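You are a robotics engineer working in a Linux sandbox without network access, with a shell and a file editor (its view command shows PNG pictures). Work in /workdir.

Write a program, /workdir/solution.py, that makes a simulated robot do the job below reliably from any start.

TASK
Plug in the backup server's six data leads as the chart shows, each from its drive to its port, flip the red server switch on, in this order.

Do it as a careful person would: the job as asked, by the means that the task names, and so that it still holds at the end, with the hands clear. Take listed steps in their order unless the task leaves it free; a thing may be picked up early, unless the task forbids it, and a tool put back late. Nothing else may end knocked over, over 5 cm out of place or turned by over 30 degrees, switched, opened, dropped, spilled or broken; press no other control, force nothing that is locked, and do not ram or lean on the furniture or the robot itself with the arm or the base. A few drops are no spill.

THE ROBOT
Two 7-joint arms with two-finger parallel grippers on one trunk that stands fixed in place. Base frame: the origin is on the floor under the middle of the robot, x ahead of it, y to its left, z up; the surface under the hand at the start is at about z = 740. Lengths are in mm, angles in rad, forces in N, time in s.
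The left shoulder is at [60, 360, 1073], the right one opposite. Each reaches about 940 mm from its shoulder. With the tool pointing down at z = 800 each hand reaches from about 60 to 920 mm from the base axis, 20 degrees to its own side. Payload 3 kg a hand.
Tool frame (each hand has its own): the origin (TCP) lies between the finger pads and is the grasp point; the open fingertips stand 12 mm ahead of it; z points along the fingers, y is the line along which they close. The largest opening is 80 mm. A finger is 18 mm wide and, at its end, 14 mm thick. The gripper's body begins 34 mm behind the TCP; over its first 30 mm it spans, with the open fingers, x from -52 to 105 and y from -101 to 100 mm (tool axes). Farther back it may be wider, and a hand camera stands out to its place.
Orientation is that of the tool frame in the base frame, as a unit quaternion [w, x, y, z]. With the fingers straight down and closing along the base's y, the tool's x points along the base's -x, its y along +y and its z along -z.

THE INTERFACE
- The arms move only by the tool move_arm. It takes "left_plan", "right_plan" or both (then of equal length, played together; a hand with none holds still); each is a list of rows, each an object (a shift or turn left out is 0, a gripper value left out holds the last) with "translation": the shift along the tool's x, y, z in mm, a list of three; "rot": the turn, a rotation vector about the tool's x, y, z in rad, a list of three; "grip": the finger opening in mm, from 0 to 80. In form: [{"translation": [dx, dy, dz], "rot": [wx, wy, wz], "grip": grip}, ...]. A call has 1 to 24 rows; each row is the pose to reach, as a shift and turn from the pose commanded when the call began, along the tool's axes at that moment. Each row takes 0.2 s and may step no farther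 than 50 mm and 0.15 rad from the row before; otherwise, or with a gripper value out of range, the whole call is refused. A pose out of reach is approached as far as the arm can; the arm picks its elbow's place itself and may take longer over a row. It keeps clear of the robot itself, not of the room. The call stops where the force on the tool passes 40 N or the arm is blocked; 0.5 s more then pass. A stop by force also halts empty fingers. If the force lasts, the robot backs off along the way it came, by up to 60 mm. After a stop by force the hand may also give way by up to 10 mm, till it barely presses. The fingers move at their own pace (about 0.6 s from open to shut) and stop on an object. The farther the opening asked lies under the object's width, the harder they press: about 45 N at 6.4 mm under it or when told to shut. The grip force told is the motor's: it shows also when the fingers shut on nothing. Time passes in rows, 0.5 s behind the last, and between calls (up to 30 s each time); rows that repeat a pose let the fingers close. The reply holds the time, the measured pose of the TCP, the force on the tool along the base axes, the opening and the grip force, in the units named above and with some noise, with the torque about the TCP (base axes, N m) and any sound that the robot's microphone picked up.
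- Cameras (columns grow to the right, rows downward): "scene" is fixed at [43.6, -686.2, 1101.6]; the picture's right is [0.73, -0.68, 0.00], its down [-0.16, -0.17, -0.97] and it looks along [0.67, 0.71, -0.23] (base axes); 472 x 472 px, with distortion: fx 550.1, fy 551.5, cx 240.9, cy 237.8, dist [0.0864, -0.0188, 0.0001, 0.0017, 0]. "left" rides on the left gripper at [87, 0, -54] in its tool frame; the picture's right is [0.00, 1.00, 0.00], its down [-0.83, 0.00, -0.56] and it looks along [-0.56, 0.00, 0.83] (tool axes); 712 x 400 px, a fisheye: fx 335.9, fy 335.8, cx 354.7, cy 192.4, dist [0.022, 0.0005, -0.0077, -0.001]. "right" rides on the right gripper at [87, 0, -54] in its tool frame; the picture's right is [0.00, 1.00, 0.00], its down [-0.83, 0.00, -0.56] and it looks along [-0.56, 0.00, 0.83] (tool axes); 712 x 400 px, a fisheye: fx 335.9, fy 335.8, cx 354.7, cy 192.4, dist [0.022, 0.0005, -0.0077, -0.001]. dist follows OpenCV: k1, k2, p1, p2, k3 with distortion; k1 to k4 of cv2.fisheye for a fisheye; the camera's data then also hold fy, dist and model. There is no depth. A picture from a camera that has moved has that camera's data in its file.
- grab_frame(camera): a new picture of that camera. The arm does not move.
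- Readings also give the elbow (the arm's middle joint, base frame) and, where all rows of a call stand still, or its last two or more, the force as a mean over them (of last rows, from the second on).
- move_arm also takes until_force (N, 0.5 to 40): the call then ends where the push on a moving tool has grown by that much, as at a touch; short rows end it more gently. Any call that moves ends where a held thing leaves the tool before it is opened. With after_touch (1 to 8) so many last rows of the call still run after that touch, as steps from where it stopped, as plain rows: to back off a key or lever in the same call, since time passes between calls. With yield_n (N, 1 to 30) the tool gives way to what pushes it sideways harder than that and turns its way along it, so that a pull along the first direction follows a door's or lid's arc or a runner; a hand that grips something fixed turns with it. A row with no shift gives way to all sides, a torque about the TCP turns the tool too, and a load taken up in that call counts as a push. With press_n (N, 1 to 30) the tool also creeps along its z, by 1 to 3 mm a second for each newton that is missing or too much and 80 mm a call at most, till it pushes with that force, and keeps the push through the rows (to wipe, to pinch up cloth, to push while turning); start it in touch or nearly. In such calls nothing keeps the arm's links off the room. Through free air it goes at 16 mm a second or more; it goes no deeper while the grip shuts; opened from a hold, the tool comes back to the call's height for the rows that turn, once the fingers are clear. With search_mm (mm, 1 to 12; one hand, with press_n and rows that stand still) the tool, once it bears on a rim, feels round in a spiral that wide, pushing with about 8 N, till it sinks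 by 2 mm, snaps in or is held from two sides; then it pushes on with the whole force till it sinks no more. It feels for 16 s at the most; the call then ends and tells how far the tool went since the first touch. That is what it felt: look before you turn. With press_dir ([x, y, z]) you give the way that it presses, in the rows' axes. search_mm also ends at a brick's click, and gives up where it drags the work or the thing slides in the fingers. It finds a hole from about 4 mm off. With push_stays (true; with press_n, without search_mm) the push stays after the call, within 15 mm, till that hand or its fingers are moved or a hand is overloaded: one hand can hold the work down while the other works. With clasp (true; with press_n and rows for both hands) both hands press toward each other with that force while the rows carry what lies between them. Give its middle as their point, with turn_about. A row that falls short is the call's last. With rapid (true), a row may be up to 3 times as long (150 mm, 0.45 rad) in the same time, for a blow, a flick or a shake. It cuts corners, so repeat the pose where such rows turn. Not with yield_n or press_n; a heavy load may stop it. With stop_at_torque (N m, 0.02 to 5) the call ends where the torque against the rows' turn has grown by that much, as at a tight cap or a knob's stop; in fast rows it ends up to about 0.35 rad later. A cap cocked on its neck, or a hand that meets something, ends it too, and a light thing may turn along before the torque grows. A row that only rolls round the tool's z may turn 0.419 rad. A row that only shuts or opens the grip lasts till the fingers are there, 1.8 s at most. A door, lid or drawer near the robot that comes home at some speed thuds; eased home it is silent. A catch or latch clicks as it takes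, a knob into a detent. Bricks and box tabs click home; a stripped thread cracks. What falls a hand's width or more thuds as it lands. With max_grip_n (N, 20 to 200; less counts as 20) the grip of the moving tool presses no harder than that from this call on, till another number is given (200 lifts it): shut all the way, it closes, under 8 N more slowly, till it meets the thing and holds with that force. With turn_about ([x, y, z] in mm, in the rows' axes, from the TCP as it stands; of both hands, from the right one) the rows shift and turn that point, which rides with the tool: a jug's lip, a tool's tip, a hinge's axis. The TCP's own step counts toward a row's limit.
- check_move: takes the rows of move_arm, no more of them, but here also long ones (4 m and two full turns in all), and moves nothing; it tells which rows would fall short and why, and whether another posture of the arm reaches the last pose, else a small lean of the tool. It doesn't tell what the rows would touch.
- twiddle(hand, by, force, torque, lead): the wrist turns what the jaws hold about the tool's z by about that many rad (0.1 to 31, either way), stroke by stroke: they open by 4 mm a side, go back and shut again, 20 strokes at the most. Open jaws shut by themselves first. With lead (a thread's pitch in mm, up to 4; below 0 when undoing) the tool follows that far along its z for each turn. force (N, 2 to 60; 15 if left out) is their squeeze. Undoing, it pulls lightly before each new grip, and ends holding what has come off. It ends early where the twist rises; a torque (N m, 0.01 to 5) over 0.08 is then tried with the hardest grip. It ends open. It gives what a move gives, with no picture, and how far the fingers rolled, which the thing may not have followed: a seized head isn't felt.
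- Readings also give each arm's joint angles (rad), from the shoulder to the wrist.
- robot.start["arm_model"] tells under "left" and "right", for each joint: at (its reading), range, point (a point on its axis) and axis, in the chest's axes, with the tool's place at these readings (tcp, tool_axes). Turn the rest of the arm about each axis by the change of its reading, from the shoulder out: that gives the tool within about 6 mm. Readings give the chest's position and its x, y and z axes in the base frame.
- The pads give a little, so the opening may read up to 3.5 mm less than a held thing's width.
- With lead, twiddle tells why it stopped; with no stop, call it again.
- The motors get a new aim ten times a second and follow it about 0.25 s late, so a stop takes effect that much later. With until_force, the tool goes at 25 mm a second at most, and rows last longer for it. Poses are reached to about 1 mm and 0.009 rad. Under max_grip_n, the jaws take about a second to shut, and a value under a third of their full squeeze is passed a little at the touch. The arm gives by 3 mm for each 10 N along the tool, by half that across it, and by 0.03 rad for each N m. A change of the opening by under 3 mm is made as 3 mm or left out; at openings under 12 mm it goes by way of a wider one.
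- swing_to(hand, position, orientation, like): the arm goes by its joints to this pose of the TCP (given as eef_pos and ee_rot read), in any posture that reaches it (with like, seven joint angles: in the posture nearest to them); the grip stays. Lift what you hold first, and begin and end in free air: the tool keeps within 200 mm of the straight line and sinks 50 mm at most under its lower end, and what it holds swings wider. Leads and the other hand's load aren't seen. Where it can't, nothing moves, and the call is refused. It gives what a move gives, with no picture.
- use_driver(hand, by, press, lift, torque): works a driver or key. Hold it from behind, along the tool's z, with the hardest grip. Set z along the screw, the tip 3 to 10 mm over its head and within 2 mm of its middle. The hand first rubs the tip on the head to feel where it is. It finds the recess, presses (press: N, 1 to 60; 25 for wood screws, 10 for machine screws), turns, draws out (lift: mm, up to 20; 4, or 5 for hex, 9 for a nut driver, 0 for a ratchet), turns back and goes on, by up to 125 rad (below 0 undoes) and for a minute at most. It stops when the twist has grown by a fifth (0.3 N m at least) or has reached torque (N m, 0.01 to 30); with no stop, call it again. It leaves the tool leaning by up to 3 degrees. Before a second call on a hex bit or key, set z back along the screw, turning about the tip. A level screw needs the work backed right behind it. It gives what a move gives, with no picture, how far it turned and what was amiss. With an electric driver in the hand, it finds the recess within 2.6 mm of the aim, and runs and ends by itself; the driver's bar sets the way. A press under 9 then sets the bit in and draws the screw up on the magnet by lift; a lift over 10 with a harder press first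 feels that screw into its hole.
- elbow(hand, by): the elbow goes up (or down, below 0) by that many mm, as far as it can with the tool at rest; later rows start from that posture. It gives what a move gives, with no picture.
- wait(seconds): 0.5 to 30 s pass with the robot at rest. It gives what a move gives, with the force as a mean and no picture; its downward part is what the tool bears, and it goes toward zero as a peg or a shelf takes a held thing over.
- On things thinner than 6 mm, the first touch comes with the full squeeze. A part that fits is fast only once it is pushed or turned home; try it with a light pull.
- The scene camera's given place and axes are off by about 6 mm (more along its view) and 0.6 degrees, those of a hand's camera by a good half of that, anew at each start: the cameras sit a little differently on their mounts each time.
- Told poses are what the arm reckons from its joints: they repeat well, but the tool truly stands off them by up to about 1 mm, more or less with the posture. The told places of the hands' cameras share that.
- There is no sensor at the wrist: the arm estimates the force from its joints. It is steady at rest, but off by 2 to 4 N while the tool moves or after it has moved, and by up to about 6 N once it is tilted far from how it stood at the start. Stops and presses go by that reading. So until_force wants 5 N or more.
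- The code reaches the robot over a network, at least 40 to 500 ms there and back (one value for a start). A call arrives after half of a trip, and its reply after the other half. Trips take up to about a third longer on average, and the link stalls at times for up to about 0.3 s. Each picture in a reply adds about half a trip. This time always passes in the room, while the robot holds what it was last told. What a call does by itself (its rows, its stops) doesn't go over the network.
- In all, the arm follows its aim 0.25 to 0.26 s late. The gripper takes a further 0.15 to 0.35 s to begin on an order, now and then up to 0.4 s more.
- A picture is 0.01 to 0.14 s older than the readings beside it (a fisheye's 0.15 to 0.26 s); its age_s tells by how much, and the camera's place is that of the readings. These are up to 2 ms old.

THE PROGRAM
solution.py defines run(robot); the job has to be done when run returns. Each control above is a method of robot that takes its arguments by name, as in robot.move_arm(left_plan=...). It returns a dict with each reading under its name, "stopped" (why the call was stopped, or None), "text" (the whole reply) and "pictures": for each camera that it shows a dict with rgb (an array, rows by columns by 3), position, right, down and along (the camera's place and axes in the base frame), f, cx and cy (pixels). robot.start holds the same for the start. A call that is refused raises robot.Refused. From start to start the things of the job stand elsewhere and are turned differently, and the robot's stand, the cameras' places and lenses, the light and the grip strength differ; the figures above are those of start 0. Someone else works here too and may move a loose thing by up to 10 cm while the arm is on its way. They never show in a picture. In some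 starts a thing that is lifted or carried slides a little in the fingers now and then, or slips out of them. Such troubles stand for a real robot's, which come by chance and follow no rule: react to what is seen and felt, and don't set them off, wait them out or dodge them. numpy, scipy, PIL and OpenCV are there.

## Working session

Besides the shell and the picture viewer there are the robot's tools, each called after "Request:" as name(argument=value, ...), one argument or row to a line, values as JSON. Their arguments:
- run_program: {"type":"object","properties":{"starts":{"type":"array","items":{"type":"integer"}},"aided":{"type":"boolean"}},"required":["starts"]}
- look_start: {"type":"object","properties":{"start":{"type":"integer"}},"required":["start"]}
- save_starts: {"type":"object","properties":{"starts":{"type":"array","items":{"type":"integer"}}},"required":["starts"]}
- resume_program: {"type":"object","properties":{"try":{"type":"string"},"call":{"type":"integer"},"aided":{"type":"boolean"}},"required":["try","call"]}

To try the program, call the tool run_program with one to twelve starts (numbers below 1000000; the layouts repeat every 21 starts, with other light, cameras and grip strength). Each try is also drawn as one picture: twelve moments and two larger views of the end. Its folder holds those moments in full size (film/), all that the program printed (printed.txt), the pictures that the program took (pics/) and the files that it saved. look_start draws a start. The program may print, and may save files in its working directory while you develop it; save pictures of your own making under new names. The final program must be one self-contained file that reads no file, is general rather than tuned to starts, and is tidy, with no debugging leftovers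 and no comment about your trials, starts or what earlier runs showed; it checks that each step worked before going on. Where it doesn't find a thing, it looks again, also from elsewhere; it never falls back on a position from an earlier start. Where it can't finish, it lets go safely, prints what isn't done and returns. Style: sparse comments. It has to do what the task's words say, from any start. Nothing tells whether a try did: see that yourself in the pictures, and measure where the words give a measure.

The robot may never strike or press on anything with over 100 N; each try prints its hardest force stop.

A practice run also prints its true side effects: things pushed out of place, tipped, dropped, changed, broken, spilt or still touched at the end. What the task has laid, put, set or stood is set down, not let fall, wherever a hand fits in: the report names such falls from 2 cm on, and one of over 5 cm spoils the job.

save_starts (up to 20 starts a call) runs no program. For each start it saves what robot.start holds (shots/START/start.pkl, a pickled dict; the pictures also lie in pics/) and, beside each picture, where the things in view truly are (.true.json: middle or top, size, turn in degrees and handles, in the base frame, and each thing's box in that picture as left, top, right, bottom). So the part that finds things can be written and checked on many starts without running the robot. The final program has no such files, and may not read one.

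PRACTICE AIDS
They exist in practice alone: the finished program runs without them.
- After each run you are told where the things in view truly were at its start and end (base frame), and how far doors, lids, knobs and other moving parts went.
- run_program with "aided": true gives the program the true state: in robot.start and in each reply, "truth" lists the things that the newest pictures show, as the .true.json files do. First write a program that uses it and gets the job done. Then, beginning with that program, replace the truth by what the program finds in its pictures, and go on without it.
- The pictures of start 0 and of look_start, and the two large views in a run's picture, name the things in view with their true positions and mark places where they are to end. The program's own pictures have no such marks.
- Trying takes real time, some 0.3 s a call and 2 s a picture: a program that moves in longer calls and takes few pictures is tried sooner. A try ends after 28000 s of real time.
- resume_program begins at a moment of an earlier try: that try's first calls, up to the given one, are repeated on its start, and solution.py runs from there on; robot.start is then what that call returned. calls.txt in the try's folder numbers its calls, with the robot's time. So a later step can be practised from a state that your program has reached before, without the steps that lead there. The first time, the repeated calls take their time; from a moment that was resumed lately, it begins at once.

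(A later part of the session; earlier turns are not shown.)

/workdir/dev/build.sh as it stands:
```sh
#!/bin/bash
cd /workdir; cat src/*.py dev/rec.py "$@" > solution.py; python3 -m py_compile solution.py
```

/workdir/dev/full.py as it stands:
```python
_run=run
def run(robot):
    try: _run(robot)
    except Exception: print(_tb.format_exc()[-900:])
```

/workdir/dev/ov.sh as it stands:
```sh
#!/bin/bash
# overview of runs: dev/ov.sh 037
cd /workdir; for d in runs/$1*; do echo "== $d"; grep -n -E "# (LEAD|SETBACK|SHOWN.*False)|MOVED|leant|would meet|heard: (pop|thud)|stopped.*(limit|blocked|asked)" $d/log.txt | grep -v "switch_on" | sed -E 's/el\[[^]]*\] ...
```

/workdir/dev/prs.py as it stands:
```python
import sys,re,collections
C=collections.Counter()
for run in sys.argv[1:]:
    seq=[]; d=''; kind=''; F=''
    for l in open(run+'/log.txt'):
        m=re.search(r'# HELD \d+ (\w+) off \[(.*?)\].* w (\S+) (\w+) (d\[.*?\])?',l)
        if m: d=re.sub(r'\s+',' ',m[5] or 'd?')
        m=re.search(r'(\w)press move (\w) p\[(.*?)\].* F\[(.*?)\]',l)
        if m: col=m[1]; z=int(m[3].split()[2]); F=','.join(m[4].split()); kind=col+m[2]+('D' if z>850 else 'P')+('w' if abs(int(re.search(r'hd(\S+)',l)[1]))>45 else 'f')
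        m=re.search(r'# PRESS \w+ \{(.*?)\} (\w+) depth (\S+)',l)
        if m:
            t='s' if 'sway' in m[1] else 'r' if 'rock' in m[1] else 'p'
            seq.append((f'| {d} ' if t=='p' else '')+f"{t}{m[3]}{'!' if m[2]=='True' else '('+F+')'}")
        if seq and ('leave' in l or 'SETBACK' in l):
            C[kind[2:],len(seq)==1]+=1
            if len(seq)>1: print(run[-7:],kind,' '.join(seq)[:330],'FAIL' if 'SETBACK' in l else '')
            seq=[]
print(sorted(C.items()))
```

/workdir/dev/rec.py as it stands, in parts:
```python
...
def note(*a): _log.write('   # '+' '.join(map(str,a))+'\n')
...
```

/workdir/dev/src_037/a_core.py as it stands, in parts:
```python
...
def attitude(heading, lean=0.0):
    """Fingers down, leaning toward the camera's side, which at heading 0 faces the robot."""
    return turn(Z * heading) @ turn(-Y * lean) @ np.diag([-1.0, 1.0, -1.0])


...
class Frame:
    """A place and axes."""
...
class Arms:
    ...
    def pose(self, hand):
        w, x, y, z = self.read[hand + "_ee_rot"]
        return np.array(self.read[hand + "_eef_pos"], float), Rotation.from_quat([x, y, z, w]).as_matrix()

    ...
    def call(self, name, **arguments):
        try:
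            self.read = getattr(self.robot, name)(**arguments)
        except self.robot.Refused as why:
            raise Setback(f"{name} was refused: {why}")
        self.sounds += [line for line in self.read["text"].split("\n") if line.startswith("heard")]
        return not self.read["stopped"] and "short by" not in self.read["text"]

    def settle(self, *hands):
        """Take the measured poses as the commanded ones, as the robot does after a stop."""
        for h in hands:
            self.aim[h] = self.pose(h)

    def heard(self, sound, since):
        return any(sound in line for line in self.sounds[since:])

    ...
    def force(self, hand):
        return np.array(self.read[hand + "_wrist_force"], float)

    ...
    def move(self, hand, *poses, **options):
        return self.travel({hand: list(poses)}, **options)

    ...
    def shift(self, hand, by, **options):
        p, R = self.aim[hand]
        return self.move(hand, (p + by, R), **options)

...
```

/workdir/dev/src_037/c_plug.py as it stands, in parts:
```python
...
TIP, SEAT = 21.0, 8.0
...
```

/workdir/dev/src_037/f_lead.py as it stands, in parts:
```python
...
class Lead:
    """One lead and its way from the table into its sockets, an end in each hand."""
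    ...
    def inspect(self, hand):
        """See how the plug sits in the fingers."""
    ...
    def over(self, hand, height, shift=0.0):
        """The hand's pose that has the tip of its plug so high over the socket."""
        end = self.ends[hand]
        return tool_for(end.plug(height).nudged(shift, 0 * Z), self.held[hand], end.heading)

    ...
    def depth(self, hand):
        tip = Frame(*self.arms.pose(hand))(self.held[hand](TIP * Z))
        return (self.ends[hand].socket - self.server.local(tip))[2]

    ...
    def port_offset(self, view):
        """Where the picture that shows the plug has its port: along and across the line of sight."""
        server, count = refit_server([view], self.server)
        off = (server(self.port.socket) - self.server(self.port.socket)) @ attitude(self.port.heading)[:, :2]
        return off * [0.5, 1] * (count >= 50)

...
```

```bash
cd /workdir && python3 dev/prs.py runs/037* runs/034* runs/028* ; dev/ov.sh 037 30
```

```text
start11 grPf | d[-0.1 -0.2 -0.9] p4.3(1,1,24) s4.5(2,0,26) r8.3! 
start11 yrPf | d[-2.5 0.3 -1.8] p5.4(-4,-3,24) s8.8! 
start11 rlDw | d[-0.6 0.2 -1.6] p5.9(-4,2,26) s10.3! 
start11 rrPf | d[-2.3 0.2 -1.7] p0.2(-1,-2,26) s0.2(-1,-2,26) | d[-2.4 -0.5 -1. ] p8.8! 
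start11 plPf | d[ 2.5 -0.2 -1. ] p0.7(-2,2,25) s0.8(-2,0,22) | d[ 1.7 0.1 -0.1] p0.7(-2,4,24) s0.7(-3,4,24) | d[ 0.9 0. -1. ] p9.5! 
start16 brDw | d[ 0.5 -2. -0.7] p0.8(-3,-2,24) s9.2! 
start16 blPf | d[ 1.7 -0.2 -1.1] p0.6(-1,9,24) s0.7(-1,10,25) | d[ 2.1 -0.3 -0.9] p1.1(-2,8,25) s1.2(-1,8,25) | d[ 1.7 -0. -0. ] p9.1! 
start16 yrPf | d[-1.7 0.7 -1.4] p0.5(-4,-2,27) s0.5(-3,-3,24) | d[-2.1 0.4 -1.6] p8.6! 
start16 wrDw | d[ 1.1 -4. -1.9] p0.8(-8,1,26) s1.2(-6,-1,24) | d[ 0.5 -2.7 -1. ] p9.3! 
start16 prDw | d? p0.8(-8,-1,26) s8.8! 
start16 plPf | d? p5.2(-2,9,25) s5.3(-2,9,25) r9.3! 
start18 blPf | d[ 1.7 -0.1 0.4] p0.6(-1,9,27) s0.6(0,8,22) | d[ 1.9 -0.5 -0.4] p0.5(-2,11,25) s0.6(1,7,23) | d[ 2.2 -0.5 -0.2] p9.2! 
start18 rrPf | d[-2. 0.5 -0.3] p0.2(-4,-3,24) s0.4(-3,-2,25) | d[-2.2 -0.5 -1. ] p8.8! 
start18 wrDw | d[ 1.4 -3.1 -1.1] p2.9(-12,-4,25) s5.1(-12,-5,24) r9.3! 
start19 glDw | d[ 0.5 -1.3 -1. ] p2.5(-8,4,25) s2.7(-5,2,26) r3.0(-5,2,30) r2.8(2,1,-3) | d[ 0.8 -0.6 -1.7] p6.2(-8,4,26) s11.6! 
start19 grPf | d[ 0.2 0.7 -0.3] p0.3(-3,-6,26) s0.4(-3,-6,26) | d[-0.2 1.2 -1.3] p0.1(-3,-4,23) s0.1(-3,-5,25) | d[-0.3 0.9 -1.2] p8.8! 
start19 ylDw | d[ 0.4 -0.6 -1.1] p0.5(-8,4,25) s0.8(-3,2,26) | d[ 0.8 -0.7 -0.4] p0.3(-8,5,25) s0.6(-4,4,26) | d[ 0.7 -0.7 -1.2] p1.1(-5,4,24) s10.1! 
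start19 wrDw | d[ 0.3 -1. -1.5] p1.1(-6,-3,24) s5.6(-10,-4,24) r10.0! 
_start4 blPf | d[ 1.8 0.4 -1.5] p1.3(0,4,23) s1.3(0,4,25) | d[ 1.5 -0.2 -1.6] p0.9(1,4,25) s0.9(2,4,25) | d[ 1.7 0.4 -1.4] p9.2! 
_start4 wrDw | d[-1.3 -1.2 -1.2] p4.8(-7,0,21) s9.5! 
_start4 wlPf | d[ 0.2 0.7 -1.6] p1.0(0,2,24) s1.2(0,2,25) | d[-0.1 0.7 -1.9] p10.4! 
_start7 rrPf | d[-0.5 0.5 -1.4] p1.6(-2,-4,23) s1.6(-2,-4,25) | d[-1.2 0.4 -1.5] p1.6(-2,-4,26) s1.6(-2,-4,26) | d[-1.2 0.1 -1.1] p1.0(-3,-4,25) s1.0(-2,-4,25) | d[-1. 0.1 -1.2] p1.1(-2,-2,24) s1.1(0,0,25) | d[-0.8 0. -1.1] p1.0(-2,-3,26) s1.0(-2,-3,26) | d[-1.4 0.2 -1.8] p1.3(-4,-4,26) s1.3(-3,-3,26) | d[-1.5 0. -1.3] p1.2(-3,-4,25) s1.2(-3 FAIL
_start7 wlPf | d[-1.7 -0.2 -1.1] p1.4(-6,6,26) s1.4(-6,6,26) | d[-1.6 0.1 -1.7] p10.1! 
_start7 prDw | d? p1.3(-7,-1,25) s1.3(-4,-1,23) | d? p1.3(-6,0,26) s1.3(-4,0,23) | d? p1.3(-6,-2,26) s1.3(-3,-1,23) | d? p1.2(-7,-1,26) s1.2(-3,-1,22) | d? p1.3(-6,1,25) s1.3(-6,1,25) | d? p10.2! 
_start8 yrPf | d[-2.3 0.3 -1.8] p1.9(-2,0,25) s2.0(-2,0,24) | d[-2.3 -0. -2.8] p6.3(1,3,25) s10.6! 
_start8 rrPf | d[-0.2 0.5 -1.2] p1.3(0,-4,25) s1.3(1,-2,26) | d[ 0.4 -0.2 -1.8] p1.4(0,0,24) s1.4(-1,-1,27) | d[-0.5 0.5 -2.1] p6.0(0,-2,23) s6.1(0,-2,26) r10.0! 
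_start8 wrDw | d[ 1.1 -0.8 -1. ] p0.4(-3,-1,24) s7.9! 
_start9 grPf | d[ 0.5 -0.8 -2.2] p1.6(-6,-2,24) s1.7(-6,-4,25) | d[ 1. -0.4 -1.3] p0.7(-5,-4,26) s0.8(-6,-4,25) | d[ 0.7 -0.4 -1.5] p9.6! 
_start9 ylDf | d[ 1. -0.3 -1.4] p0.6(-4,4,24) s0.6(-2,2,24) | d[ 1.6 0. -0.8] p0.1(-6,4,25) s0.0(-6,4,25) | d[ 1.9 -0.1 -0.7] p9.2! 
_start9 yrPf | d[-1.4 -0.1 -1. ] p5.5(-7,0,19) s9.1! 
_start9 rlDf | d[ 0.3 0.3 -0.5] p0.6(-6,3,25) s0.6(-6,3,25) | d[-0.5 0.3 -0.1] p8.8! 
_start9 wlPf | d[ 9.4 -1.7 -0.3] p-0.2(-2,0,23) s-0.1(-2,0,26) | d[ 9.3 -1.3 -0.9] p-0.7(-2,0,23) s-0.7(-3,0,23) | d[ 7.6 -1.8 -1. ] p0.1(-2,0,25) s0.2(-2,0,25) | d[ 6.9 -0.9 -0.8] p-0.5(-1,-1,26) s-0.4(-1,-1,25) | d[ 7.1 -1.2 -0.3] p0.0(-2,-1,25) s0.1(-2,-1,25) | d[ 6. -0.9 -1.2] p0.0(-2,0,25) s0.0(-1,0,25) | d[ 5. -1. -1.4] p0.8(-2,0,26) s FAIL
_start9 wlPf | d[-0.2 0.7 -1.4] p0.9(-5,4,26) s1.0(-5,4,26) | d[-0.1 0. -0.9] p0.4(-3,3,24) s0.4(-3,3,24) | d[-0.5 0.2 -0.7] p0.3(-5,5,26) s0.3(-4,5,26) | d[-0.6 0.5 -1.2] p0.1(-4,3,26) s0.1(-4,1,25) | d[-1.1 0.4 -0.9] p0.3(-3,3,25) s0.3(-1,0,25) | d[-0.2 0.6 -0.9] p0.3(-4,2,25) s0.3(-4,2,25) | d[-0.3 0.2 -0.8] p0.5(-4,3,25) s0.5(-4,4,25) |  FAIL
_start0 glDw | d[ 0.5 -2.1 -1.3] p-0.1(-5,3,24) s0.0(-4,3,26) | d[ 0.9 -3.2 -1.2] p-0.1(-5,2,26) s0.1(-3,3,25) | d[ 0.9 -3. -1.1] p-0.0(-6,2,25) s-0.0(-5,2,25) | d[ 0.6 -3.8 -0.5] p0.1(-6,2,24) s0.0(-4,4,27) | d[ 0.8 -2.8 -0.8] p9.0! 
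_start0 grPf | d[-0. 0.4 -0.5] p0.5(-5,-5,25) s0.6(-5,-5,24) | d[ 0.4 0.5 -0.9] p0.8(-6,-7,24) s0.9(-6,-8,26) | d[-0.4 0.4 -0.8] p9.6! 
_start0 blPf | d[ 1.8 0.2 -1.3] p1.7(-2,6,26) s1.7(-2,6,24) | d[ 2. -0.5 -1.7] p0.8(-1,3,25) s0.8(-2,4,24) | d[ 2. -0.1 -1.5] p9.7! 
_start0 rrPf | d[-0.4 0.7 -1.1] p1.6(-7,-6,24) s9.4! 
start13 yrPf | d[-2.7 -0.1 -1. ] p1.0(-6,-2,24) s1.1(-6,-2,27) | d[-2. -0.1 -1.2] p9.3! 
_start3 yrPf | d[-3. 0. -1.2] p-0.2(1,-3,24) s-0.1(1,-3,24) | d[-3.5 -0.6 -0.9] p0.2(2,-3,24) s0.4(1,-3,26) | d[-4.1 -0. -1.4] p-0.0(0,-2,25) s0.1(0,-2,25) | d[-4. 0. -1.1] p8.4! 
_start3 rrPf | d[-2.5 -0.5 -1.1] p7.0(-2,-7,25) s7.1(-2,-7,25) r7.3(5,-6,30) r9.7! 
_start3 wrDf | d[-3.3 0.1 -0.7] p-0.5(-1,-2,25) s-0.5(1,-1,24) | d[-2.2 -0.1 -0.5] p8.4! 
_start3 plPf | d? p1.1(-4,8,24) s1.1(-4,8,24) | d? p0.5(-6,8,24) s0.5(-5,8,25) | d? p9.3! 
_start4 rlDf | d[ 2.4 -0.5 -0.5] p0.1(-2,3,24) s0.1(-2,4,26) | d[ 2.3 -0.6 -0.7] p0.1(-2,3,26) s0.0(-1,4,24) | d[ 2.6 -1.4 -0.1] p0.2(-2,3,25) s0.2(-2,3,25) | d[ 3.3 -1.1 -0.3] p0.1(-2,3,25) s0.1(-2,3,25) | d[ 3.6 -1.3 -0.3] p0.0(-3,3,25) s0.0(-3,3,25) | d[ 3.3 -2. -0.5] p-0.1(-4,1,25) s-0.0(-3,1,25) | d[ 3.5 -2.2 0. ] p0.1(-2,5,25) s0.0(1,2 
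_start4 glDf | d[ 2.3 -1. -0.4] p1.1(-5,7,25) s1.1(-5,6,25) | d[ 2. -0.8 1.5] p-3.3(2,4,24) s-2.9(4,2,25) | d[ 1.7 -0.2 -0.2] p0.5(-3,6,25) s0.5(-4,6,24) | d[ 1.8 -0.9 -0.7] p0.2(1,3,24) s0.3(0,3,24) | d[ 1.5 -0.6 -0.3] p-0.1(-3,5,25) s-0.1(0,3,24) | d[ 1.1 -0. -0.2] p4.8(-4,3,24) s4.9(-1,1,24) r8.7! 
_start6 glDw | d[-1.5 -1.4 -1.3] p1.8(-6,1,27) s5.9(-7,2,26) r9.6! 
_start6 grPf | d[ 1. -1.2 -1.6] p-0.2(-1,-3,24) s-0.2(-1,-3,24) | d[ 1.6 -0.7 -1.4] p-0.1(-1,-2,24) s-0.1(-2,-1,27) | d[ 1.4 -1.4 -1.1] p8.5! 
_start6 blPf | d[ 3.4 -0.4 -0.3] p0.6(-3,6,23) s0.6(-3,6,24) | d[ 2.9 -0.6 -1.3] p1.0(-6,9,25) s1.0(-4,7,24) | d[ 1.9 -0.6 -0.9] p9.6! 
_start6 yrPf | d[-2.8 1.3 -0.3] p-0.9(-1,1,25) s-0.9(-3,2,25) | d[-3.2 1.2 -0.1] p-0.6(0,1,26) s-0.7(0,1,23) | d[-3.4 1. -0.2] p-1.2(-1,5,24) s-1.2(-1,5,25) | d[-3.9 0.6 -0.3] p7.8! 
_start6 plPf | d? p0.9(-6,8,26) s1.0(-6,8,25) | d? p0.6(-5,8,25) s0.7(-3,6,24) | d? p9.5! 
_start9 glDf | d[ 2.9 -0.6 -1. ] p0.3(-4,3,24) s0.3(-5,5,25) | d[ 3.1 -0.1 -0.4] p0.7(-4,2,24) s0.7(-4,3,24) | d[ 2.7 -0.4 -0.5] p0.4(-4,1,24) s0.5(-5,4,25) | d[ 3.5 -0.6 -0.5] p0.3(0,2,25) s0.4(-2,3,24) | d[ 3.4 -0.2 -0.7] p10.4! 
_start9 blPf | d[ 2.3 0.2 -0.7] p0.6(-3,4,26) s0.6(-2,4,24) FAIL
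_start9 blPf | d[ 2.2 -0.6 -0.8] p0.5(-3,6,26) s0.6(-3,5,24) | d[ 2.8 0.2 -1.1] p0.1(-3,5,26) s0.1(-3,5,24) | d[ 1.8 -0.4 -1.6] p9.7! 
_start9 rlDf | d[ 1.8 -0.2 -1.4] p0.9(-10,4,25) s1.0(-10,4,25) | d[ 2.6 -0.7 -0.7] p0.4(-6,1,25) s0.4(-6,1,25) | d[ 2.7 -0.6 -0.9] p0.6(-3,2,24) s0.6(-4,2,25) | d[ 2.5 -0.5 -1.3] p0.3(-6,-1,25) s0.3(-5,1,25) | d[ 2.6 -0.3 -1.3] p0.6(-7,3,24) s0.6(-8,3,24) | d[ 2.8 -0.8 -0.5] p9.3! 
_start9 rrPf | d[ 0.7 -1. -1.3] p1.0(-4,-2,25) s1.0(-4,-2,27) | d[ 0.9 -0.5 -1.3] p0.5(-4,-4,26) s0.5(-4,-3,26) | d[ 0.7 -1. -0.4] p9.3! 
_start9 wlPf | d[ 0.4 0.4 -1.4] p1.4(-4,3,26) s1.4(-3,2,24) | d[ 0. 0.2 -1.7] p9.6! 
_start9 plPf | d? p0.6(-3,3,23) s0.7(-3,3,25) | d? p0.3(-3,3,25) s0.4(-4,3,25) | d? p9.4! 
start12 brDw | d[ 0.9 -1.5 -0.6] p0.9(-7,-3,24) s9.2! 
start12 blPf | d[ 2. -0.3 -0. ] p0.5(-2,6,25) s0.6(-2,6,25) | d[ 2.3 -0.3 -0.7] p0.9(-2,4,26) s1.0(-2,5,25) | d[ 2.6 -0.6 0.2] p9.2! 
start12 wrDw | d[ 0.2 -2.2 -1. ] p0.9(-6,-2,26) s9.1! 
start12 prDw | d? p0.9(-6,-1,26) s9.2! 
start12 ylDf | d[ 0.6 0.1 -0.3] p0.7(-3,1,24) s0.7(-5,3,25) | d[-0.1 -0.4 -0.5] p0.6(-2,4,24) s0.6(-3,3,24) | d[ 0.4 -0.6 0.2] p0.7(-4,3,24) s0.7(-4,4,24) | d[ 0.4 -0.3 -0.7] p0.9(-4,2,25) s0.9(-2,4,25) | d[ 0.1 -0.1 0. ] p1.0(-3,3,24) s1.0(-3,4,24) | d[ 0.2 -0.3 -0.4] p0.6(-5,2,25) s0.6(-4,1,22) | d[ 0.1 -0.3 -0.4] p9.3! 
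start13 ylDw | d[-0.7 -1.5 -0.3] p0.7(-12,4,25) s0.8(-7,2,25) | d[-0.4 -1.1 -0.9] p9.9! 
start13 yrPf | d[-3. 0.4 -1.4] p0.5(-5,-3,23) s0.6(-5,-4,25) | d[-3. -0. -1.5] p9.8! 
start14 glDw | d[-1.7 -1. -1. ] p1.7(-11,7,25) s10.3! 
start14 grPf | d[-1. -0.4 -0.9] p4.2(-5,-3,24) s4.3(-5,-2,24) r7.8! 
start14 ylDw | d[-0.9 -1. -0.1] p1.8(-8,6,24) s5.6(-11,9,26) r9.6! 
start14 yrPf | d[-1.8 -0.9 -2. ] p0.2(-2,-3,24) s0.2(-3,-3,25) | d[-1.8 -1.1 -0.3] p8.8! 
start14 rlDw | d[-1.4 -1.3 -1.2] p1.7(-7,3,24) s10.3! 
start14 prDw | d? p5.1(-8,-2,24) s9.3! 
start14 plPf | d? p0.6(-8,9,25) s0.6(-6,9,25) | d? p1.1(-6,7,24) s1.1(-4,7,24) | d? p8.2! 
start15 glDw | d[-0.3 -1.4 -1.2] p7.3(-6,4,20) s9.5! 
start15 brDw | d[ 0.3 -1.7 -1.9] p1.5(-8,0,26) s9.6! 
start15 blPf | d[ 2.8 -1.2 -0.9] p0.7(-3,11,25) s0.8(-2,9,24) | d[ 2.9 -1.1 -1.2] p0.4(-4,12,25) s0.4(-4,12,24) | d[ 1.3 -0.5 -1.7] p9.9! 
start15 wrDw | d[-0. -2. -1.9] p1.5(-6,0,25) s9.7! 
_start5 glDw | d[ 0.2 -3.7 -0.3] p0.0(-7,2,24) s0.1(-4,0,24) | d[-0.2 -3.9 0.2] p-0.2(-6,2,25) s-0.2(-5,3,28) | d[-0.2 -4. -0.3] p8.9! 
_start5 blPf | d[ 4.5 -1.3 -0.9] p0.5(-5,6,26) s0.6(-4,7,26) | d[ 3.8 -1.5 -1. ] p0.6(-6,9,26) s0.8(-4,8,25) | d[ 3.8 -1.4 -0.8] p0.4(-5,8,24) s0.6(-5,9,26) | d[ 3. -0.7 -1.1] p0.1(-6,9,27) s0.2(-4,7,25) | d[ 3.2 -1.2 -0.5] p10.5! 
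_start5 yrPf | d[-2.2 -1. -1. ] p0.6(-3,1,25) s0.6(-3,0,25) | d[-1.5 -0.9 -1. ] p8.9! 
_start5 rlDf | d[ 3. -1.4 -0.5] p0.2(-6,6,26) s0.5(-8,4,25) | d[ 2.9 -1.4 -0.5] p0.3(-3,5,26) s0.6(-4,5,24) | d[ 2.9 -0.8 -0.4] p0.6(0,3,24) s0.7(-1,4,24) | d[ 3. -1.3 -1.9] p0.7(-5,4,25) s0.7(-5,3,25) | d[ 3. -0.8 -0.2] p9.0! 
_start5 wlPf | d[ 0.7 -1. -1.2] p0.8(-3,6,26) s0.8(-2,5,24) | d[ 1.2 -1. -6.8] p15.2! 
_start5 prDw | d? p1.3(-6,1,26) s5.4(-9,0,23) r9.5! 
_start5 plPf | d? p0.7(-5,8,24) s1.1(-4,5,24) | d? p0.5(-5,7,26) s0.8(-2,5,23) | d? p12.0! 
_start9 glDf | d[ 2.8 -1.1 -1. ] p0.5(-3,3,24) s0.6(-3,3,24) | d[ 2.6 -1.2 -1.5] p0.5(-5,4,24) s0.5(-2,3,24) | d[ 3.2 -0.3 -0.6] p0.3(-4,3,24) s9.7! 
_start9 grPf | d[ 1.8 -0.9 -0.8] p0.8(-4,-4,26) s0.8(-4,-4,26) | d[ 0.8 -1.5 -1.3] p0.5(-5,-5,26) s0.5(-3,-3,25) | d[ 0.7 -1.1 -1.5] p9.3! 
_start9 blPf | d[ 2.8 0. -1.7] p0.9(-1,4,26) s0.9(0,4,24) | d[ 2.3 -0.2 -1.2] p0.7(-4,2,24) s0.7(-4,2,24) | d[ 2.2 -0.5 -1.2] p9.4! 
_start9 wrDw | d[-1. -1.4 -0.7] p5.7(-5,0,24) s5.8(-6,-1,24) r7.7(-7,-1,28) r9.5! 
[(('Df', False), 10), (('Df', True), 11), (('Dw', False), 27), (('Dw', True), 67), (('Pf', False), 48), (('Pf', True), 65), (('Pw', True), 4)]
== runs/037_start11
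15:green 127:blue 235:yellow 340:red 458:white 589:purple 
== runs/037_start16
15:green 122:blue 250:yellow 365:red 473:white 604:purple 
== runs/037_start18
15:green 122:blue 257:yellow 354:red 470:white 
570: 996.2 wpress move r p[ 718 -121  877] hd91 ln52 w16.4 F[-2 -1  0]  heard: snap | | stopped in row 3 (right hand): the force on the tool passed its limit at 40 N 
581:   # SETBACK insert the white plug did not go in
598:1058.6 wunplug move r p[ 718 -124  909] hd91 ln50 w16.2 F[-1 -3 -3]  heard: pop | 
600:1062.3 wlet_hang move l p[ 572   88 1056] hd-90 ln7 w11.3 F[-1 -1  2]  | stopped in row 6 (right hand): the force on the tool passed its limit at 40 N 
601:1062.3 wlet_hang move r p[ 625 -110  993] hd91 ln43 w16.2 F[ -1   3 -11]  | stopped in row 6 (right hand): the force on the tool passed its limit at 40 N 
602:   # SETBACK let_hang a move ended early: stopped in row 6 (right hand): the force on the tool passed its limit at 40 N 
603:1065.5 wlet_hang move l p[ 404  110 1088] hd-90 ln24 w11.3 F[3 2 1]  heard: pop, pop | 
604:1065.5 wlet_hang move r p[ 403 -111 1090] hd90 ln25 w16.2 F[-1  0 -2]  heard: pop, pop | 
686:   # SETBACK insert the white plug did not go in
735:   # SETBACK insert the white plug did not go in
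784:   # SETBACK insert the white plug did not go in
833:   # SETBACK insert the white plug did not go in
836:1412.5 wset_down move l p[424  58 793] hd1 ln0 w12.0 F[0 0 1]  | stopped in row 12 (right hand): the force on the tool changed by as much as was asked
837:1412.5 wset_down move r p[ 432 -192  790] hd2 ln1 w16.1 F[ 0 -2  0]  | stopped in row 12 (right hand): the force on the tool changed by as much as was asked
845:1462.4 wrise move r p[ 431 -349 1071] hd2 ln0 w50.1 F[-2  1 -1]  heard: thud | 
847:purple 
857:1479.1 ppick move r p[ 539 -316  769] hd37 ln0 w25.1 F[ 0  0 -2]  | stopped in row 2 (right hand): the force on the tool changed by as much as was asked
859:   # SETBACK pick the purple plug was not taken
898:1556.7 ppick move r p[ 521 -302  787] hd60 ln1 w25.1 F[-2  0 -1]  | stopped in row 2 (right hand): the force on the tool passed its limit at 40 N 
899:   # SETBACK pick a move ended early: stopped in row 2 (right hand): the force on the tool passed its limit at 40 N 
938:1633.1 ppick move r p[ 521 -302  786] hd60 ln0 w25.1 F[-1 -1  0]  | stopped in row 2 (right hand): the force on the tool passed its limit at 42 N 
939:   # SETBACK pick a move ended early: stopped in row 2 (right hand): the force on the tool passed its limit at 42 N 
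978:1710.0 ppick move r p[ 522 -301  786] hd60 ln1 w25.2 F[0 0 1]  | stopped in row 2 (right hand): the force on the tool passed its limit at 40 N 
979:   # SETBACK pick a move ended early: stopped in row 2 (right hand): the force on the tool passed its limit at 40 N 
1018:1786.3 ppick move r p[ 522 -300  786] hd60 ln0 w25.2 F[-1  1  2]  | stopped in row 2 (right hand): the force on the tool passed its limit at 40 N 
1019:   # SETBACK pick a move ended early: stopped in row 2 (right hand): the force on the tool passed its limit at 40 N 
1058:1865.1 ppick move r p[ 522 -302  786] hd59 ln0 w25.2 F[-2 -1  1]  | stopped in row 2 (right hand): the force on the tool passed its limit at 40 N 
1059:   # SETBACK pick a move ended early: stopped in row 2 (right hand): the force on the tool passed its limit at 40 N 
1075:   # SHOWN green [137.9  20.  858. ] False
== runs/037_start19
15:green 
111: 157.0 gpress move l p[772 -56 883] hd-96 ln49 w17.0 F[ 2  1 -3]  | stopped in row 4 (left hand): the force on the tool passed its limit at 40 N 
156:blue 269:yellow 384:red 494:white 613:purple 
== runs/037_start4
15:green 123:blue 
203: 371.2 bto_drive move l p[ 400  110 1090] hd-90 ln25 w11.0 F[0 0 2]  heard: thud | stopped in row 6 (right hand): the held thing left the tool
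204: 371.2 bto_drive move r p[ 400 -110 1090] hd90 ln25 w0.0 F[-2  0 -1]  heard: thud | stopped in row 6 (right hand): the held thing left the tool
205:   # SETBACK to_drive the plug slipped out of the right hand
292:yellow 388:red 495:white 
505: 912.4 wpick move l p[607 109 765] hd80 ln0 w25.1 F[0 0 3]  stopped in row 3 (left hand): the force on the tool changed by as much as was asked
628:purple 
== runs/037_start7
15:green 130:blue 239:yellow 
249: 511.8 ypick move r p[ 507 -392  764] hd-2 ln0 w25.3 F[0 1 2]  stopped in row 3 (right hand): the force on the tool changed by as much as was asked
352:red 
538:   # SETBACK insert the red plug did not go in
555:1051.3 runplug move l p[755  59 909] hd-87 ln50 w16.2 F[-2  1 -2]  heard: pop
656:white 792:purple 
805:1537.6 pdraw_out move r p[ 374 -296  765] hd1 ln5 w16.0 F[ 1 -1  4]  stopped in row 10 (right hand): the force on the tool changed by as much as was asked
813:1558.7 pdraw_out move r p[ 392 -273  764] hd1 ln0 w16.0 F[1 0 4]  stopped in row 3 (right hand): the force on the tool changed by as much as was asked
816:1567.3 pdraw_out move r p[ 364 -308  766] hd1 ln8 w16.0 F[0 0 7]  stopped in row 5 (right hand): the force on the tool changed by as much as was asked
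824:   # SETBACK draw_out the purple lead is stuck under the server
870:1701.8 ppick move r p[ 386 -302  768] hd-39 ln0 w25.1 F[2 0 1]  stopped in row 2 (right hand): the force on the tool changed by as much as was asked
874:1708.0 ppick move r p[ 408 -320  764] hd-39 ln0 w15.0 F[2 0 1]  stopped in row 2 (right hand): the force on the tool changed by as much as was asked
876:   # SETBACK pick the purple plug was not taken

== runs/037_start8
16:green 124:blue 230:yellow 338:red 468:white 584:purple 
== runs/037_start9
15:green 131:blue 240:yellow 
365: 554.8 ypress move l p[799 -51 877] hd-14 ln48 w11.4 F[ 0 -1  0]  heard: snap | | stopped in row 6 (left hand): the force on the tool passed its limit at 40 N 
386:red 
499: 772.2 rpress move r p[664 -18 800] hd-14 ln46 w11.2 F[0 2 0]  heard: snap | | stopped in row 5 (right hand): the force on the tool passed its limit at 40 N 
505:white 
541: 841.7 wpick move l p[526 233 764] hd19 ln0 w25.2 F[0 0 1]  | stopped in row 3 (left hand): the force on the tool changed by as much as was asked
728:   # SETBACK insert the white plug did not go in
745:1112.1 wunplug move r p[ 774 -174  908] hd76 ln50 w16.3 F[-1  0  2]  heard: pop | 
907:   # SETBACK insert the white plug did not go in
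924:1339.3 wunplug move r p[ 774 -174  908] hd76 ln50 w16.3 F[-1  0  1]  heard: pop | 
1024:purple 
```

```bash
cd /workdir && grep -n -i -E "search" dev/src_024/f_lead.py; for d in runs/02[234]*; do echo == $d; grep -h -i -E "felt|spiral|first touch|search" $d/log.txt | sed -E 's/el\[[^]]*\] q\[[^]]*\]//' | cut -c1-330 | head -30; done | head -120
```

```text
72:    def search(self):
88:        hand, pose, plug = self.search()
315:            end.seated = self.press(hand) or self.depth(hand) < 2 and self.press(hand, search_mm=5)
== runs/022_start17
== runs/023_start0
== runs/023_start17
== runs/024_start0
 234.6 gpress move l p[774  57 876] hd-89 ln51 w16.2 F[3 0 1]  the left tool went since the first touch: [-1.7, -2.5, -8.4] | heard: snap | stopped in row 7 (left hand): it sank and bears again, or is held from two sides; the commanded pose is now the measured one
   # PRESS () {'search_mm': 5} True depth 8.5
 263.5 gpress move r p[633 121 799] hd2 ln46 w11.9 F[-2  1  1]  the right tool went since the first touch: [2.3, -9.8, -9.5] | stopped in row 7 (right hand): it sank and bears again, or is held from two sides; the commanded pose is now the measured one
   # PRESS () {'search_mm': 5} False depth 9.8
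 626.3 rpress move r p[633  94 799] hd-1 ln51 w11.9 F[-2  0  2]  the right tool went since the first touch: [0.7, 0.4, -8.9] | heard: snap | stopped in row 7 (right hand): it sank and bears again, or is held from two sides; the commanded pose is now the measured one
   # PRESS () {'search_mm': 5} True depth 8.5
 764.9 bpress move l p[636 -67 798] hd-0 ln48 w11.9 F[1 0 1]  the left tool went since the first touch: [3.6, 0.8, -9.1] | heard: snap | stopped in row 7 (left hand): it sank and bears again, or is held from two sides; the commanded pose is now the measured one
   # PRESS () {'search_mm': 5} True depth 9.6
 955.2 wpress move r p[774 -27 875] hd89 ln51 w17.2 F[ 1 -2  0]  the right tool went since the first touch: [-1.6, 1.7, -9.4] | heard: snap | stopped in row 7 (right hand): it sank and bears again, or is held from two sides; the commanded pose is now the measured one
   # PRESS () {'search_mm': 5} True depth 10.0
1087.1 ppress move r p[773 -72 878] hd89 ln51 w16.2 F[ 0 -5  1]  the right tool went since the first touch: [-2.2, 2.2, -7.3] | stopped in row 7 (right hand): it sank and bears again, or is held from two sides; the commanded pose is now the measured one
   # PRESS () {'search_mm': 5} False depth 7.7
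1115.9 ppress move l p[633 -26 798] hd-1 ln50 w11.9 F[2 0 1]  the left tool went since the first touch: [2.7, 0.7, -8.9] | heard: snap | stopped in row 7 (left hand): it sank and bears again, or is held from two sides; the commanded pose is now the measured one
   # PRESS () {'search_mm': 5} True depth 9.5
== runs/024_start17
 202.3 gpress move r p[607  41 798] hd6 ln48 w12.1 F[0 2 0]  the right tool went since the first touch: [1.8, 0.3, -9.2] | heard: snap | stopped in row 7 (right hand): it sank and bears again, or is held from two sides; the commanded pose is now the measured one
   # PRESS () {'search_mm': 5} True depth 10.0
 790.5 wpress move l p[623 -37 800] hd6 ln51 w12.1 F[-1 -3 -1]  the left tool went since the first touch: [2.8, 1.1, -8.7] | heard: snap | stopped in row 7 (left hand): it sank and bears again, or is held from two sides; the commanded pose is now the measured one
   # PRESS () {'search_mm': 5} True depth 9.8
 913.9 ppress move r p[ 769 -146  877] hd96 ln50 w16.9 F[ 0  2 -4]  the right tool went since the first touch: [-1.1, 1.7, -8.0] | heard: snap | stopped in row 7 (right hand): it sank and bears again, or is held from two sides; the commanded pose is now the measured one
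   # PRESS () {'search_mm': 5} True depth 8.7
== runs/024_start8
 187.0 gpress move l p[623  95 876] hd-87 ln51 w16.2 F[ 0 -2  3]  the left tool went since the first touch: [-1.6, -0.6, -8.9] | heard: snap | stopped in row 7 (left hand): it sank and bears again, or is held from two sides; the commanded pose is now the measured one
   # PRESS () {'search_mm': 5} True depth 8.7
 843.9 bpress move l p[487 -35 798] hd3 ln48 w12.0 F[ 1 -1  0]  the left tool went since the first touch: [3.7, 1.9, -9.0] | heard: snap | stopped in row 7 (left hand): it sank and bears again, or is held from two sides; the commanded pose is now the measured one
   # PRESS () {'search_mm': 5} True depth 9.4
 978.8 wpress move r p[628  -2 878] hd94 ln53 w17.1 F[2 0 1]  the right tool went since the first touch: [0.3, -8.6, -8.7] | stopped in row 7 (right hand): it sank and bears again, or is held from two sides; the commanded pose is now the measured one
   # PRESS () {'search_mm': 5} False depth 7.7
1005.9 wpress move r p[631   0 878] hd94 ln52 w17.1 F[ 0 -2  1]  the right tool went since the first touch: [2.5, -7.8, -8.6] | stopped in row 7 (right hand): it sank and bears again, or is held from two sides; the commanded pose is now the measured one
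   # PRESS () {'search_mm': 5} False depth 7.8
1032.9 wpress move r p[632   0 877] hd94 ln53 w17.1 F[0 2 0]  the right tool went since the first touch: [2.9, -8.5, -8.6] | stopped in row 7 (right hand): it sank and bears again, or is held from two sides; the commanded pose is now the measured one
   # PRESS () {'search_mm': 5} False depth 7.7
1068.6 wpress move r p[626  14 877] hd93 ln52 w17.1 F[2 0 0]  the right tool went since the first touch: [-2.8, 5.2, -8.5] | heard: snap | stopped in row 7 (right hand): it sank and bears again, or is held from two sides; the commanded pose is now the measured one
   # PRESS () {'search_mm': 5} True depth 6.8
1098.0 wpress move l p[478  85 800] hd3 ln47 w11.2 F[ 0 -1  0]  the left tool went since the first touch: [1.7, 2.2, -6.4] | stopped in row 7 (left hand): it sank and bears again, or is held from two sides; the commanded pose is now the measured one
   # PRESS () {'search_mm': 5} False depth 8.4
1288.0 ppress move l p[483   6 809] hd2 ln47 w11.2 F[-2  0 11]  the left tool went since the first touch: [2.7, 2.5, -0.7]
   # PRESS () {'search_mm': 5} False depth 2.1
1317.4 ppress move l p[486   5 802] hd3 ln50 w11.2 F[ 2 -3  9]  the left tool went since the first touch: [5.4, 1.7, -7.0]
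   # PRESS () {'search_mm': 5} False depth 8.0
```

```bash
cd /workdir && sed -n 855,908p runs/037_start9/log.txt | sed -E 's/el\[[^]]*\] q\[[^]]*\]//' | cut -c1-200; sed -n 95,122p runs/037_start11/log.txt | sed -E 's/el\[[^]]*\] q\[[^]]*\]//' | cut -c1-200; head -5 runs/037_start11/calls.txt | cut -c1-200; ls runs/037_start11 | head -60
```

```text
1255.9 winsert move l p[651 -54 809] hd-14 ln47 w11.2 F[ 0 -2  0]  stops so far: 2, the hardest at 40 N
1258.1 wpress move l p[651 -55 808] hd-14 ln47 w11.2 F[-4  3 26]  stops so far: 2, the hardest at 40 N
   # PRESS left {} False depth 0.1
1260.3 wpress move l p[651 -55 808] hd-14 ln47 w11.2 F[-4  1 25]  stops so far: 2, the hardest at 40 N
   # PRESS left {'sway': 1.5} False depth 0.1
1261.4 winsert move l p[651 -55 808] hd-14 ln47 w11.2 F[ 0 -3  4]  stops so far: 2, the hardest at 40 N
1263.0 winsert move l p[655 -56 827] hd-14 ln47 w11.2 F[ 0 -2  0]  stops so far: 2, the hardest at 40 N
   # HELD 204 left off [ 0.2 -0.2  1. ] lean 47 w 11.2 True d[-1.1  0.4 -0.9] yaw-0 tilt0/0
   # PORT [-0.5  0.6]
1264.9 winsert move l p[661 -57 809] hd-14 ln47 w11.2 F[ 1 -2  0]  stops so far: 2, the hardest at 40 N
1267.1 wpress move l p[661 -57 808] hd-14 ln48 w11.2 F[-3  3 25]  stops so far: 2, the hardest at 40 N
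   # PRESS left {} False depth 0.3
1269.3 wpress move l p[661 -57 808] hd-14 ln48 w11.2 F[-1  0 25]  stops so far: 2, the hardest at 40 N
   # PRESS left {'sway': 1.5} False depth 0.3
1270.4 winsert move l p[660 -56 808] hd-14 ln47 w11.2 F[ 1 -4  4]  stops so far: 2, the hardest at 40 N
1272.0 winsert move l p[656 -57 828] hd-14 ln46 w11.2 F[ 1 -2  0]  stops so far: 2, the hardest at 40 N
   # HELD 205 left off [ 0.2 -0.2  0.9] lean 47 w 11.2 True d[-0.2  0.6 -0.9] yaw-0 tilt1/1
   # PORT [-0.5  0.6]
1273.9 winsert move l p[656 -54 810] hd-14 ln47 w11.2 F[ 0 -1  0]  stops so far: 2, the hardest at 40 N
1276.1 wpress move l p[656 -54 808] hd-14 ln47 w11.2 F[-4  2 25]  stops so far: 2, the hardest at 40 N
   # PRESS left {} False depth 0.3
1278.3 wpress move l p[656 -54 808] hd-14 ln47 w11.2 F[-4  2 25]  stops so far: 2, the hardest at 40 N
   # PRESS left {'sway': 1.5} False depth 0.3
1279.4 winsert move l p[656 -54 808] hd-14 ln47 w11.2 F[ 0 -2  4]  stops so far: 2, the hardest at 40 N
1281.0 winsert move l p[656 -56 827] hd-14 ln47 w11.2 F[ 0 -1 -1]  stops so far: 2, the hardest at 40 N
   # HELD 206 left off [ 0.3 -0.2  0.9] lean 47 w 11.2 True d[-0.3  0.2 -0.8] yaw-0 tilt0/0
   # PORT [-0.6  0.6]
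1282.9 winsert move l p[658 -59 809] hd-14 ln47 w11.2 F[ 1 -1  0]  stops so far: 2, the hardest at 40 N
1285.1 wpress move l p[657 -59 808] hd-14 ln48 w11.2 F[-4  3 25]  stops so far: 2, the hardest at 40 N
   # PRESS left {} False depth 0.5
1287.3 wpress move l p[658 -59 808] hd-14 ln47 w11.2 F[-4  4 25]  stops so far: 2, the hardest at 40 N
   # PRESS left {'sway': 1.5} False depth 0.5
1288.4 winsert move l p[657 -58 808] hd-14 ln47 w11.2 F[ 3 -1  4]  stops so far: 2, the hardest at 40 N
1290.0 winsert move l p[656 -57 827] hd-14 ln47 w11.2 F[-1  0  0]  stops so far: 2, the hardest at 40 N
   # HELD 207 left off [ 0.2 -0.1  0.7] lean 47 w 11.2 True d[-0.9  0.7 -1. ] yaw-0 tilt0/0
   # PORT [-0.3  0.6]
1291.9 winsert move l p[650 -54 809] hd-14 ln47 w11.2 F[ 0 -1  0]  stops so far: 2, the hardest at 40 N
1294.1 wpress move l p[650 -55 808] hd-14 ln47 w11.2 F[ 0  3 24]  stops so far: 2, the hardest at 40 N
   # PRESS left {} False depth 0.1
1296.3 wpress move l p[650 -55 808] hd-14 ln47 w11.2 F[ 0  2 24]  stops so far: 2, the hardest at 40 N
   # PRESS left {'sway': 1.5} False depth 0.1
1297.4 winsert move l p[650 -55 808] hd-14 ln47 w11.2 F[ 1 -2  3]  stops so far: 2, the hardest at 40 N
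1299.4 winsert move l p[656 -56 826] hd-14 ln47 w11.2 F[-1 -1  0]  stops so far: 2, the hardest at 40 N
   # HELD 208 left off [ 0.3 -0.2  0.8] lean 47 w 11.2 True d[-0.7  0.7 -1.5] yaw-0 tilt0/1
   # PORT [-0.4  0.6]
1301.3 winsert move l p[663 -57 808] hd-14 ln47 w11.2 F[-1  0  0]  stops so far: 2, the hardest at 40 N
1303.5 wpress move l p[663 -57 808] hd-14 ln48 w11.2 F[-5  4 26]  stops so far: 2, the hardest at 40 N
   # PRESS left {} False depth 0.4
1305.7 wpress move l p[664 -57 808] hd-14 ln48 w11.2 F[-4  4 26]  stops so far: 2, the hardest at 40 N
   # PRESS left {'sway': 1.5} False depth 0.4
1306.7 winsert move l p[663 -56 808] hd-14 ln47 w11.2 F[ 0 -2  2]  stops so far: 2, the hardest at 40 N
1308.5 winsert move l p[656 -57 827] hd-14 ln47 w11.2 F[ 1 -1  0]  stops so far: 2, the hardest at 40 N
   # SETBACK insert the white plug did not go in
1310.2 wwithdraw move l p[656 -57 929] hd-14 ln47 w11.2 F[ 2 -1 -1]  stops so far: 2, the hardest at 40 N
 140.9 gto_drive move r p[ 398  -67 1200] hd90 ln0 w11.2 F[0 2 2]  
 143.5 gto_drive move l p[ 398  110 1090] hd-90 ln25 w16.3 F[ 0  3 -1]  
 143.5 gto_drive move r p[ 398 -110 1090] hd90 ln25 w11.2 F[-2  0  4]  
 147.1 gto_drive move l p[ 647   14 1017] hd-90 ln20 w16.3 F[1 3 0]  
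 147.1 gto_drive move r p[ 568 -188 1040] hd90 ln0 w11.2 F[1 2 0]  
   # FOLLOW 37 n 453 d [-0.5 -0.9 -0.7] [-0.5 -0.9 -0.7] yaw -0.01 
 150.7 gto_drive move l p[647  14 907] hd-93 ln50 w16.3 F[ 2  2 -1]  
   # HELD 38 left off [-0.4  0.6  0.8] lean 50 w 16.3 True d[-0.9 -0.1 -0.7] yaw1 tilt0/1
 152.4 ginsert move l p[647  14 889] hd-93 ln50 w16.3 F[ 1  3 -2]  
 154.6 gpress move l p[647  14 877] hd-93 ln50 w16.3 F[-3  1 22]  heard: snap
   # PRESS left {} True depth 10.1
 155.6 ginsert move l p[647  14 877] hd-93 ln50 w16.3 F[ 4  0 -4]  
 157.4 gleave move l p[647  14 877] hd-93 ln50 w30.3 F[0 2 1]  
 166.2 grise move l p[ 647   26 1072] hd-93 ln50 w30.3 F[ 0  2 -2]  
 169.4 grise swin l p[ 470  350 1070] hd0 ln8 w30.3 F[ 0  2 -1]  
 172.6 gto_port move r p[ 435  102 1018] hd-3 ln10 w11.2 F[0 1 3]  
   # FOLLOW 39 n 406 d [-0.7 -3.7  0.1] [-0.7 -2.3  0.1] yaw -0.57 
 176.9 gto_port move r p[436 101 878] hd-3 ln46 w11.2 F[-1  4  2]  
 179.1 gto_port move r p[506  98 827] hd-3 ln46 w11.2 F[-1  3  3]  
   # HELD 40 right off [-3.2 -0.7  0.2] lean 46 w 11.2 True d[-0.1 -0.2 -0.9] yaw-0 tilt0/3
   # PORT [-0.3  0. ]
 180.8 ginsert move r p[505  97 810] hd-3 ln47 w11.2 F[1 2 4]  
 183.0 gpress move r p[506  97 804] hd-3 ln47 w11.2 F[ 1  1 24]  
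   # PRESS right {} False depth 4.3
 185.2 gpress move r p[506  97 803] hd-3 ln47 w11.2 F[ 2  0 26]  
   # PRESS right {'sway': 1.5} False depth 4.5
 187.3 gpress move r p[504  97 799] hd-3 ln52 w11.2 F[ 1  0 31]  heard: snap
   # PRESS right {'rock': -0.09} True depth 8.3
1 0.1 s grab_frame
2 0.2 s grab_frame
3 2.6 s swing_to
4 4.5 s swing_to
5 4.6 s grab_frame
001l_survey.pk
002r_survey.pk
003l_survey.pk
004r_survey.pk
005l_survey.pk
006l_survey.pk
007l_survey.pk
008l_survey.pk
009l_survey.pk
010r_survey.pk
011r_survey.pk
012r_survey.pk
013r_survey.pk
014r_survey.pk
015l_gsearch.pk
016r_gsearch.pk
017l_gpick.pk
018r_ghanging.pk
019r_ghanging.pk
020r_ghanging.pk
021r_ghanging.pk
022r_ghanging.pk
023r_ghanging.pk
024r_gcatch.pk
025r_gbetween_fingers.pk
026r_ginspect.pk
027l_ghanging.pk
028l_ghanging.pk
029l_ghanging.pk
030l_ghanging.pk
031l_ghanging.pk
032l_ghanging.pk
033l_gcatch.pk
034l_gbetween_fingers.pk
035l_ginspect.pk
036l_gto_drive.pk
037r_gto_drive.pk
038l_ginspect.pk
039r_gto_port.pk
040r_ginspect.pk
041l_bsearch.pk
042r_bsearch.pk
043r_bpick.pk
044l_bhanging.pk
045l_bhanging.pk
046l_bhanging.pk
047l_bhanging.pk
048l_bhanging.pk
049l_bhanging.pk
050l_bcatch.pk
051l_bbetween_fingers.pk
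052l_binspect.pk
053r_bhanging.pk
054r_bhanging.pk
055r_bhanging.pk
056r_bhanging.pk
057r_bhanging.pk
058r_bhanging.pk
059r_bcatch.pk
060r_bbetween_fingers.pk
```

```bash
cd /workdir && cat > dev/x3.py <<'EOF'
def trial(self,hand,dx,dy,search=0,force=10):
    arms,end=self.arms,self.ends[hand]
    view=self.inspect(hand)
    probe=np.array([dx,dy]); shift=attitude(end.heading)[:, :2] @ (probe + self.port_offset(view) if end is self.port else probe)
    goal=self.over(hand,2,shift)
    arms.move(hand,self.over(hand,8,shift),goal,step=8,rest=2)
    tip=lambda pose: Frame(*pose)(self.held[hand](TIP*Z))
    res=tip(arms.pose(hand))-tip(goal); free=arms.force(hand); t0=arms.read['time']; since=len(arms.sounds)
    rows=[{"translation":[0,0,0]}]*7
    opt=dict(search_mm=search) if search else {}
    arms.call('move_arm',**{hand+'_plan':rows},press_dir=(-arms.aim[hand][1][2]).tolist(),press_n=force,**opt); arms.settle(hand)
    at=(tip(arms.pose(hand))-tip(self.over(hand,0)))@attitude(end.heading)
    txt=[l for l in arms.read['text'].split('\n') if 'first touch' in l or 'stopped' in l]
    note('TRIAL',hand,(dx,dy),'s',search,'res',(res@attitude(end.heading)).round(1),'at',at.round(1),'snap',arms.heard('snap',since),'t',round(arms.read['time']-t0,1),'F',(arms.force(hand)-free).round(),'free',free.round(),[t[-60:] for t in txt])
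    arms.shift(hand,(arms.force(hand)-free)*[0.2,0.2,0.45],rest=1,must=False); arms.settle(hand)
    p,R=arms.aim[hand]
    arms.move(hand,(p+(15+max(self.depth(hand),0))*Z,R),self.over(hand,20),step=5,rest=2,must=False)
    return at
_ins=Lead.insert
def insert(self,hand):
    if hand==self.driver: return _ins(self,hand)
    ok=[]
    for dx in (0,1,-1,2,-2,3,-3):
        if trial(self,hand,dx,0)[2]>2.5: ok.append(dx)
    cx=float(np.mean(ok)) if ok else 0
    ok=[]
    for dy in (0.7,-0.7,1.4,-1.4,2.1,-2.1):
        if trial(self,hand,cx,dy)[2]>2.5: ok.append(dy)
    for dx,dy in ((2.5,0),(-2.5,0),(0,2.3),(0,-2.3),(3,1.5),(-3,1.5),(3,-1.5),(-3,-1.5),(4.5,0),(-4.5,0)):
        trial(self,hand,cx+dx,dy,search=2.5,force=12)
    raise KeyError('end')
Lead.insert=insert
EOF
dev/build.sh dev/full.py dev/x3.py
```

```text
(no output)
```

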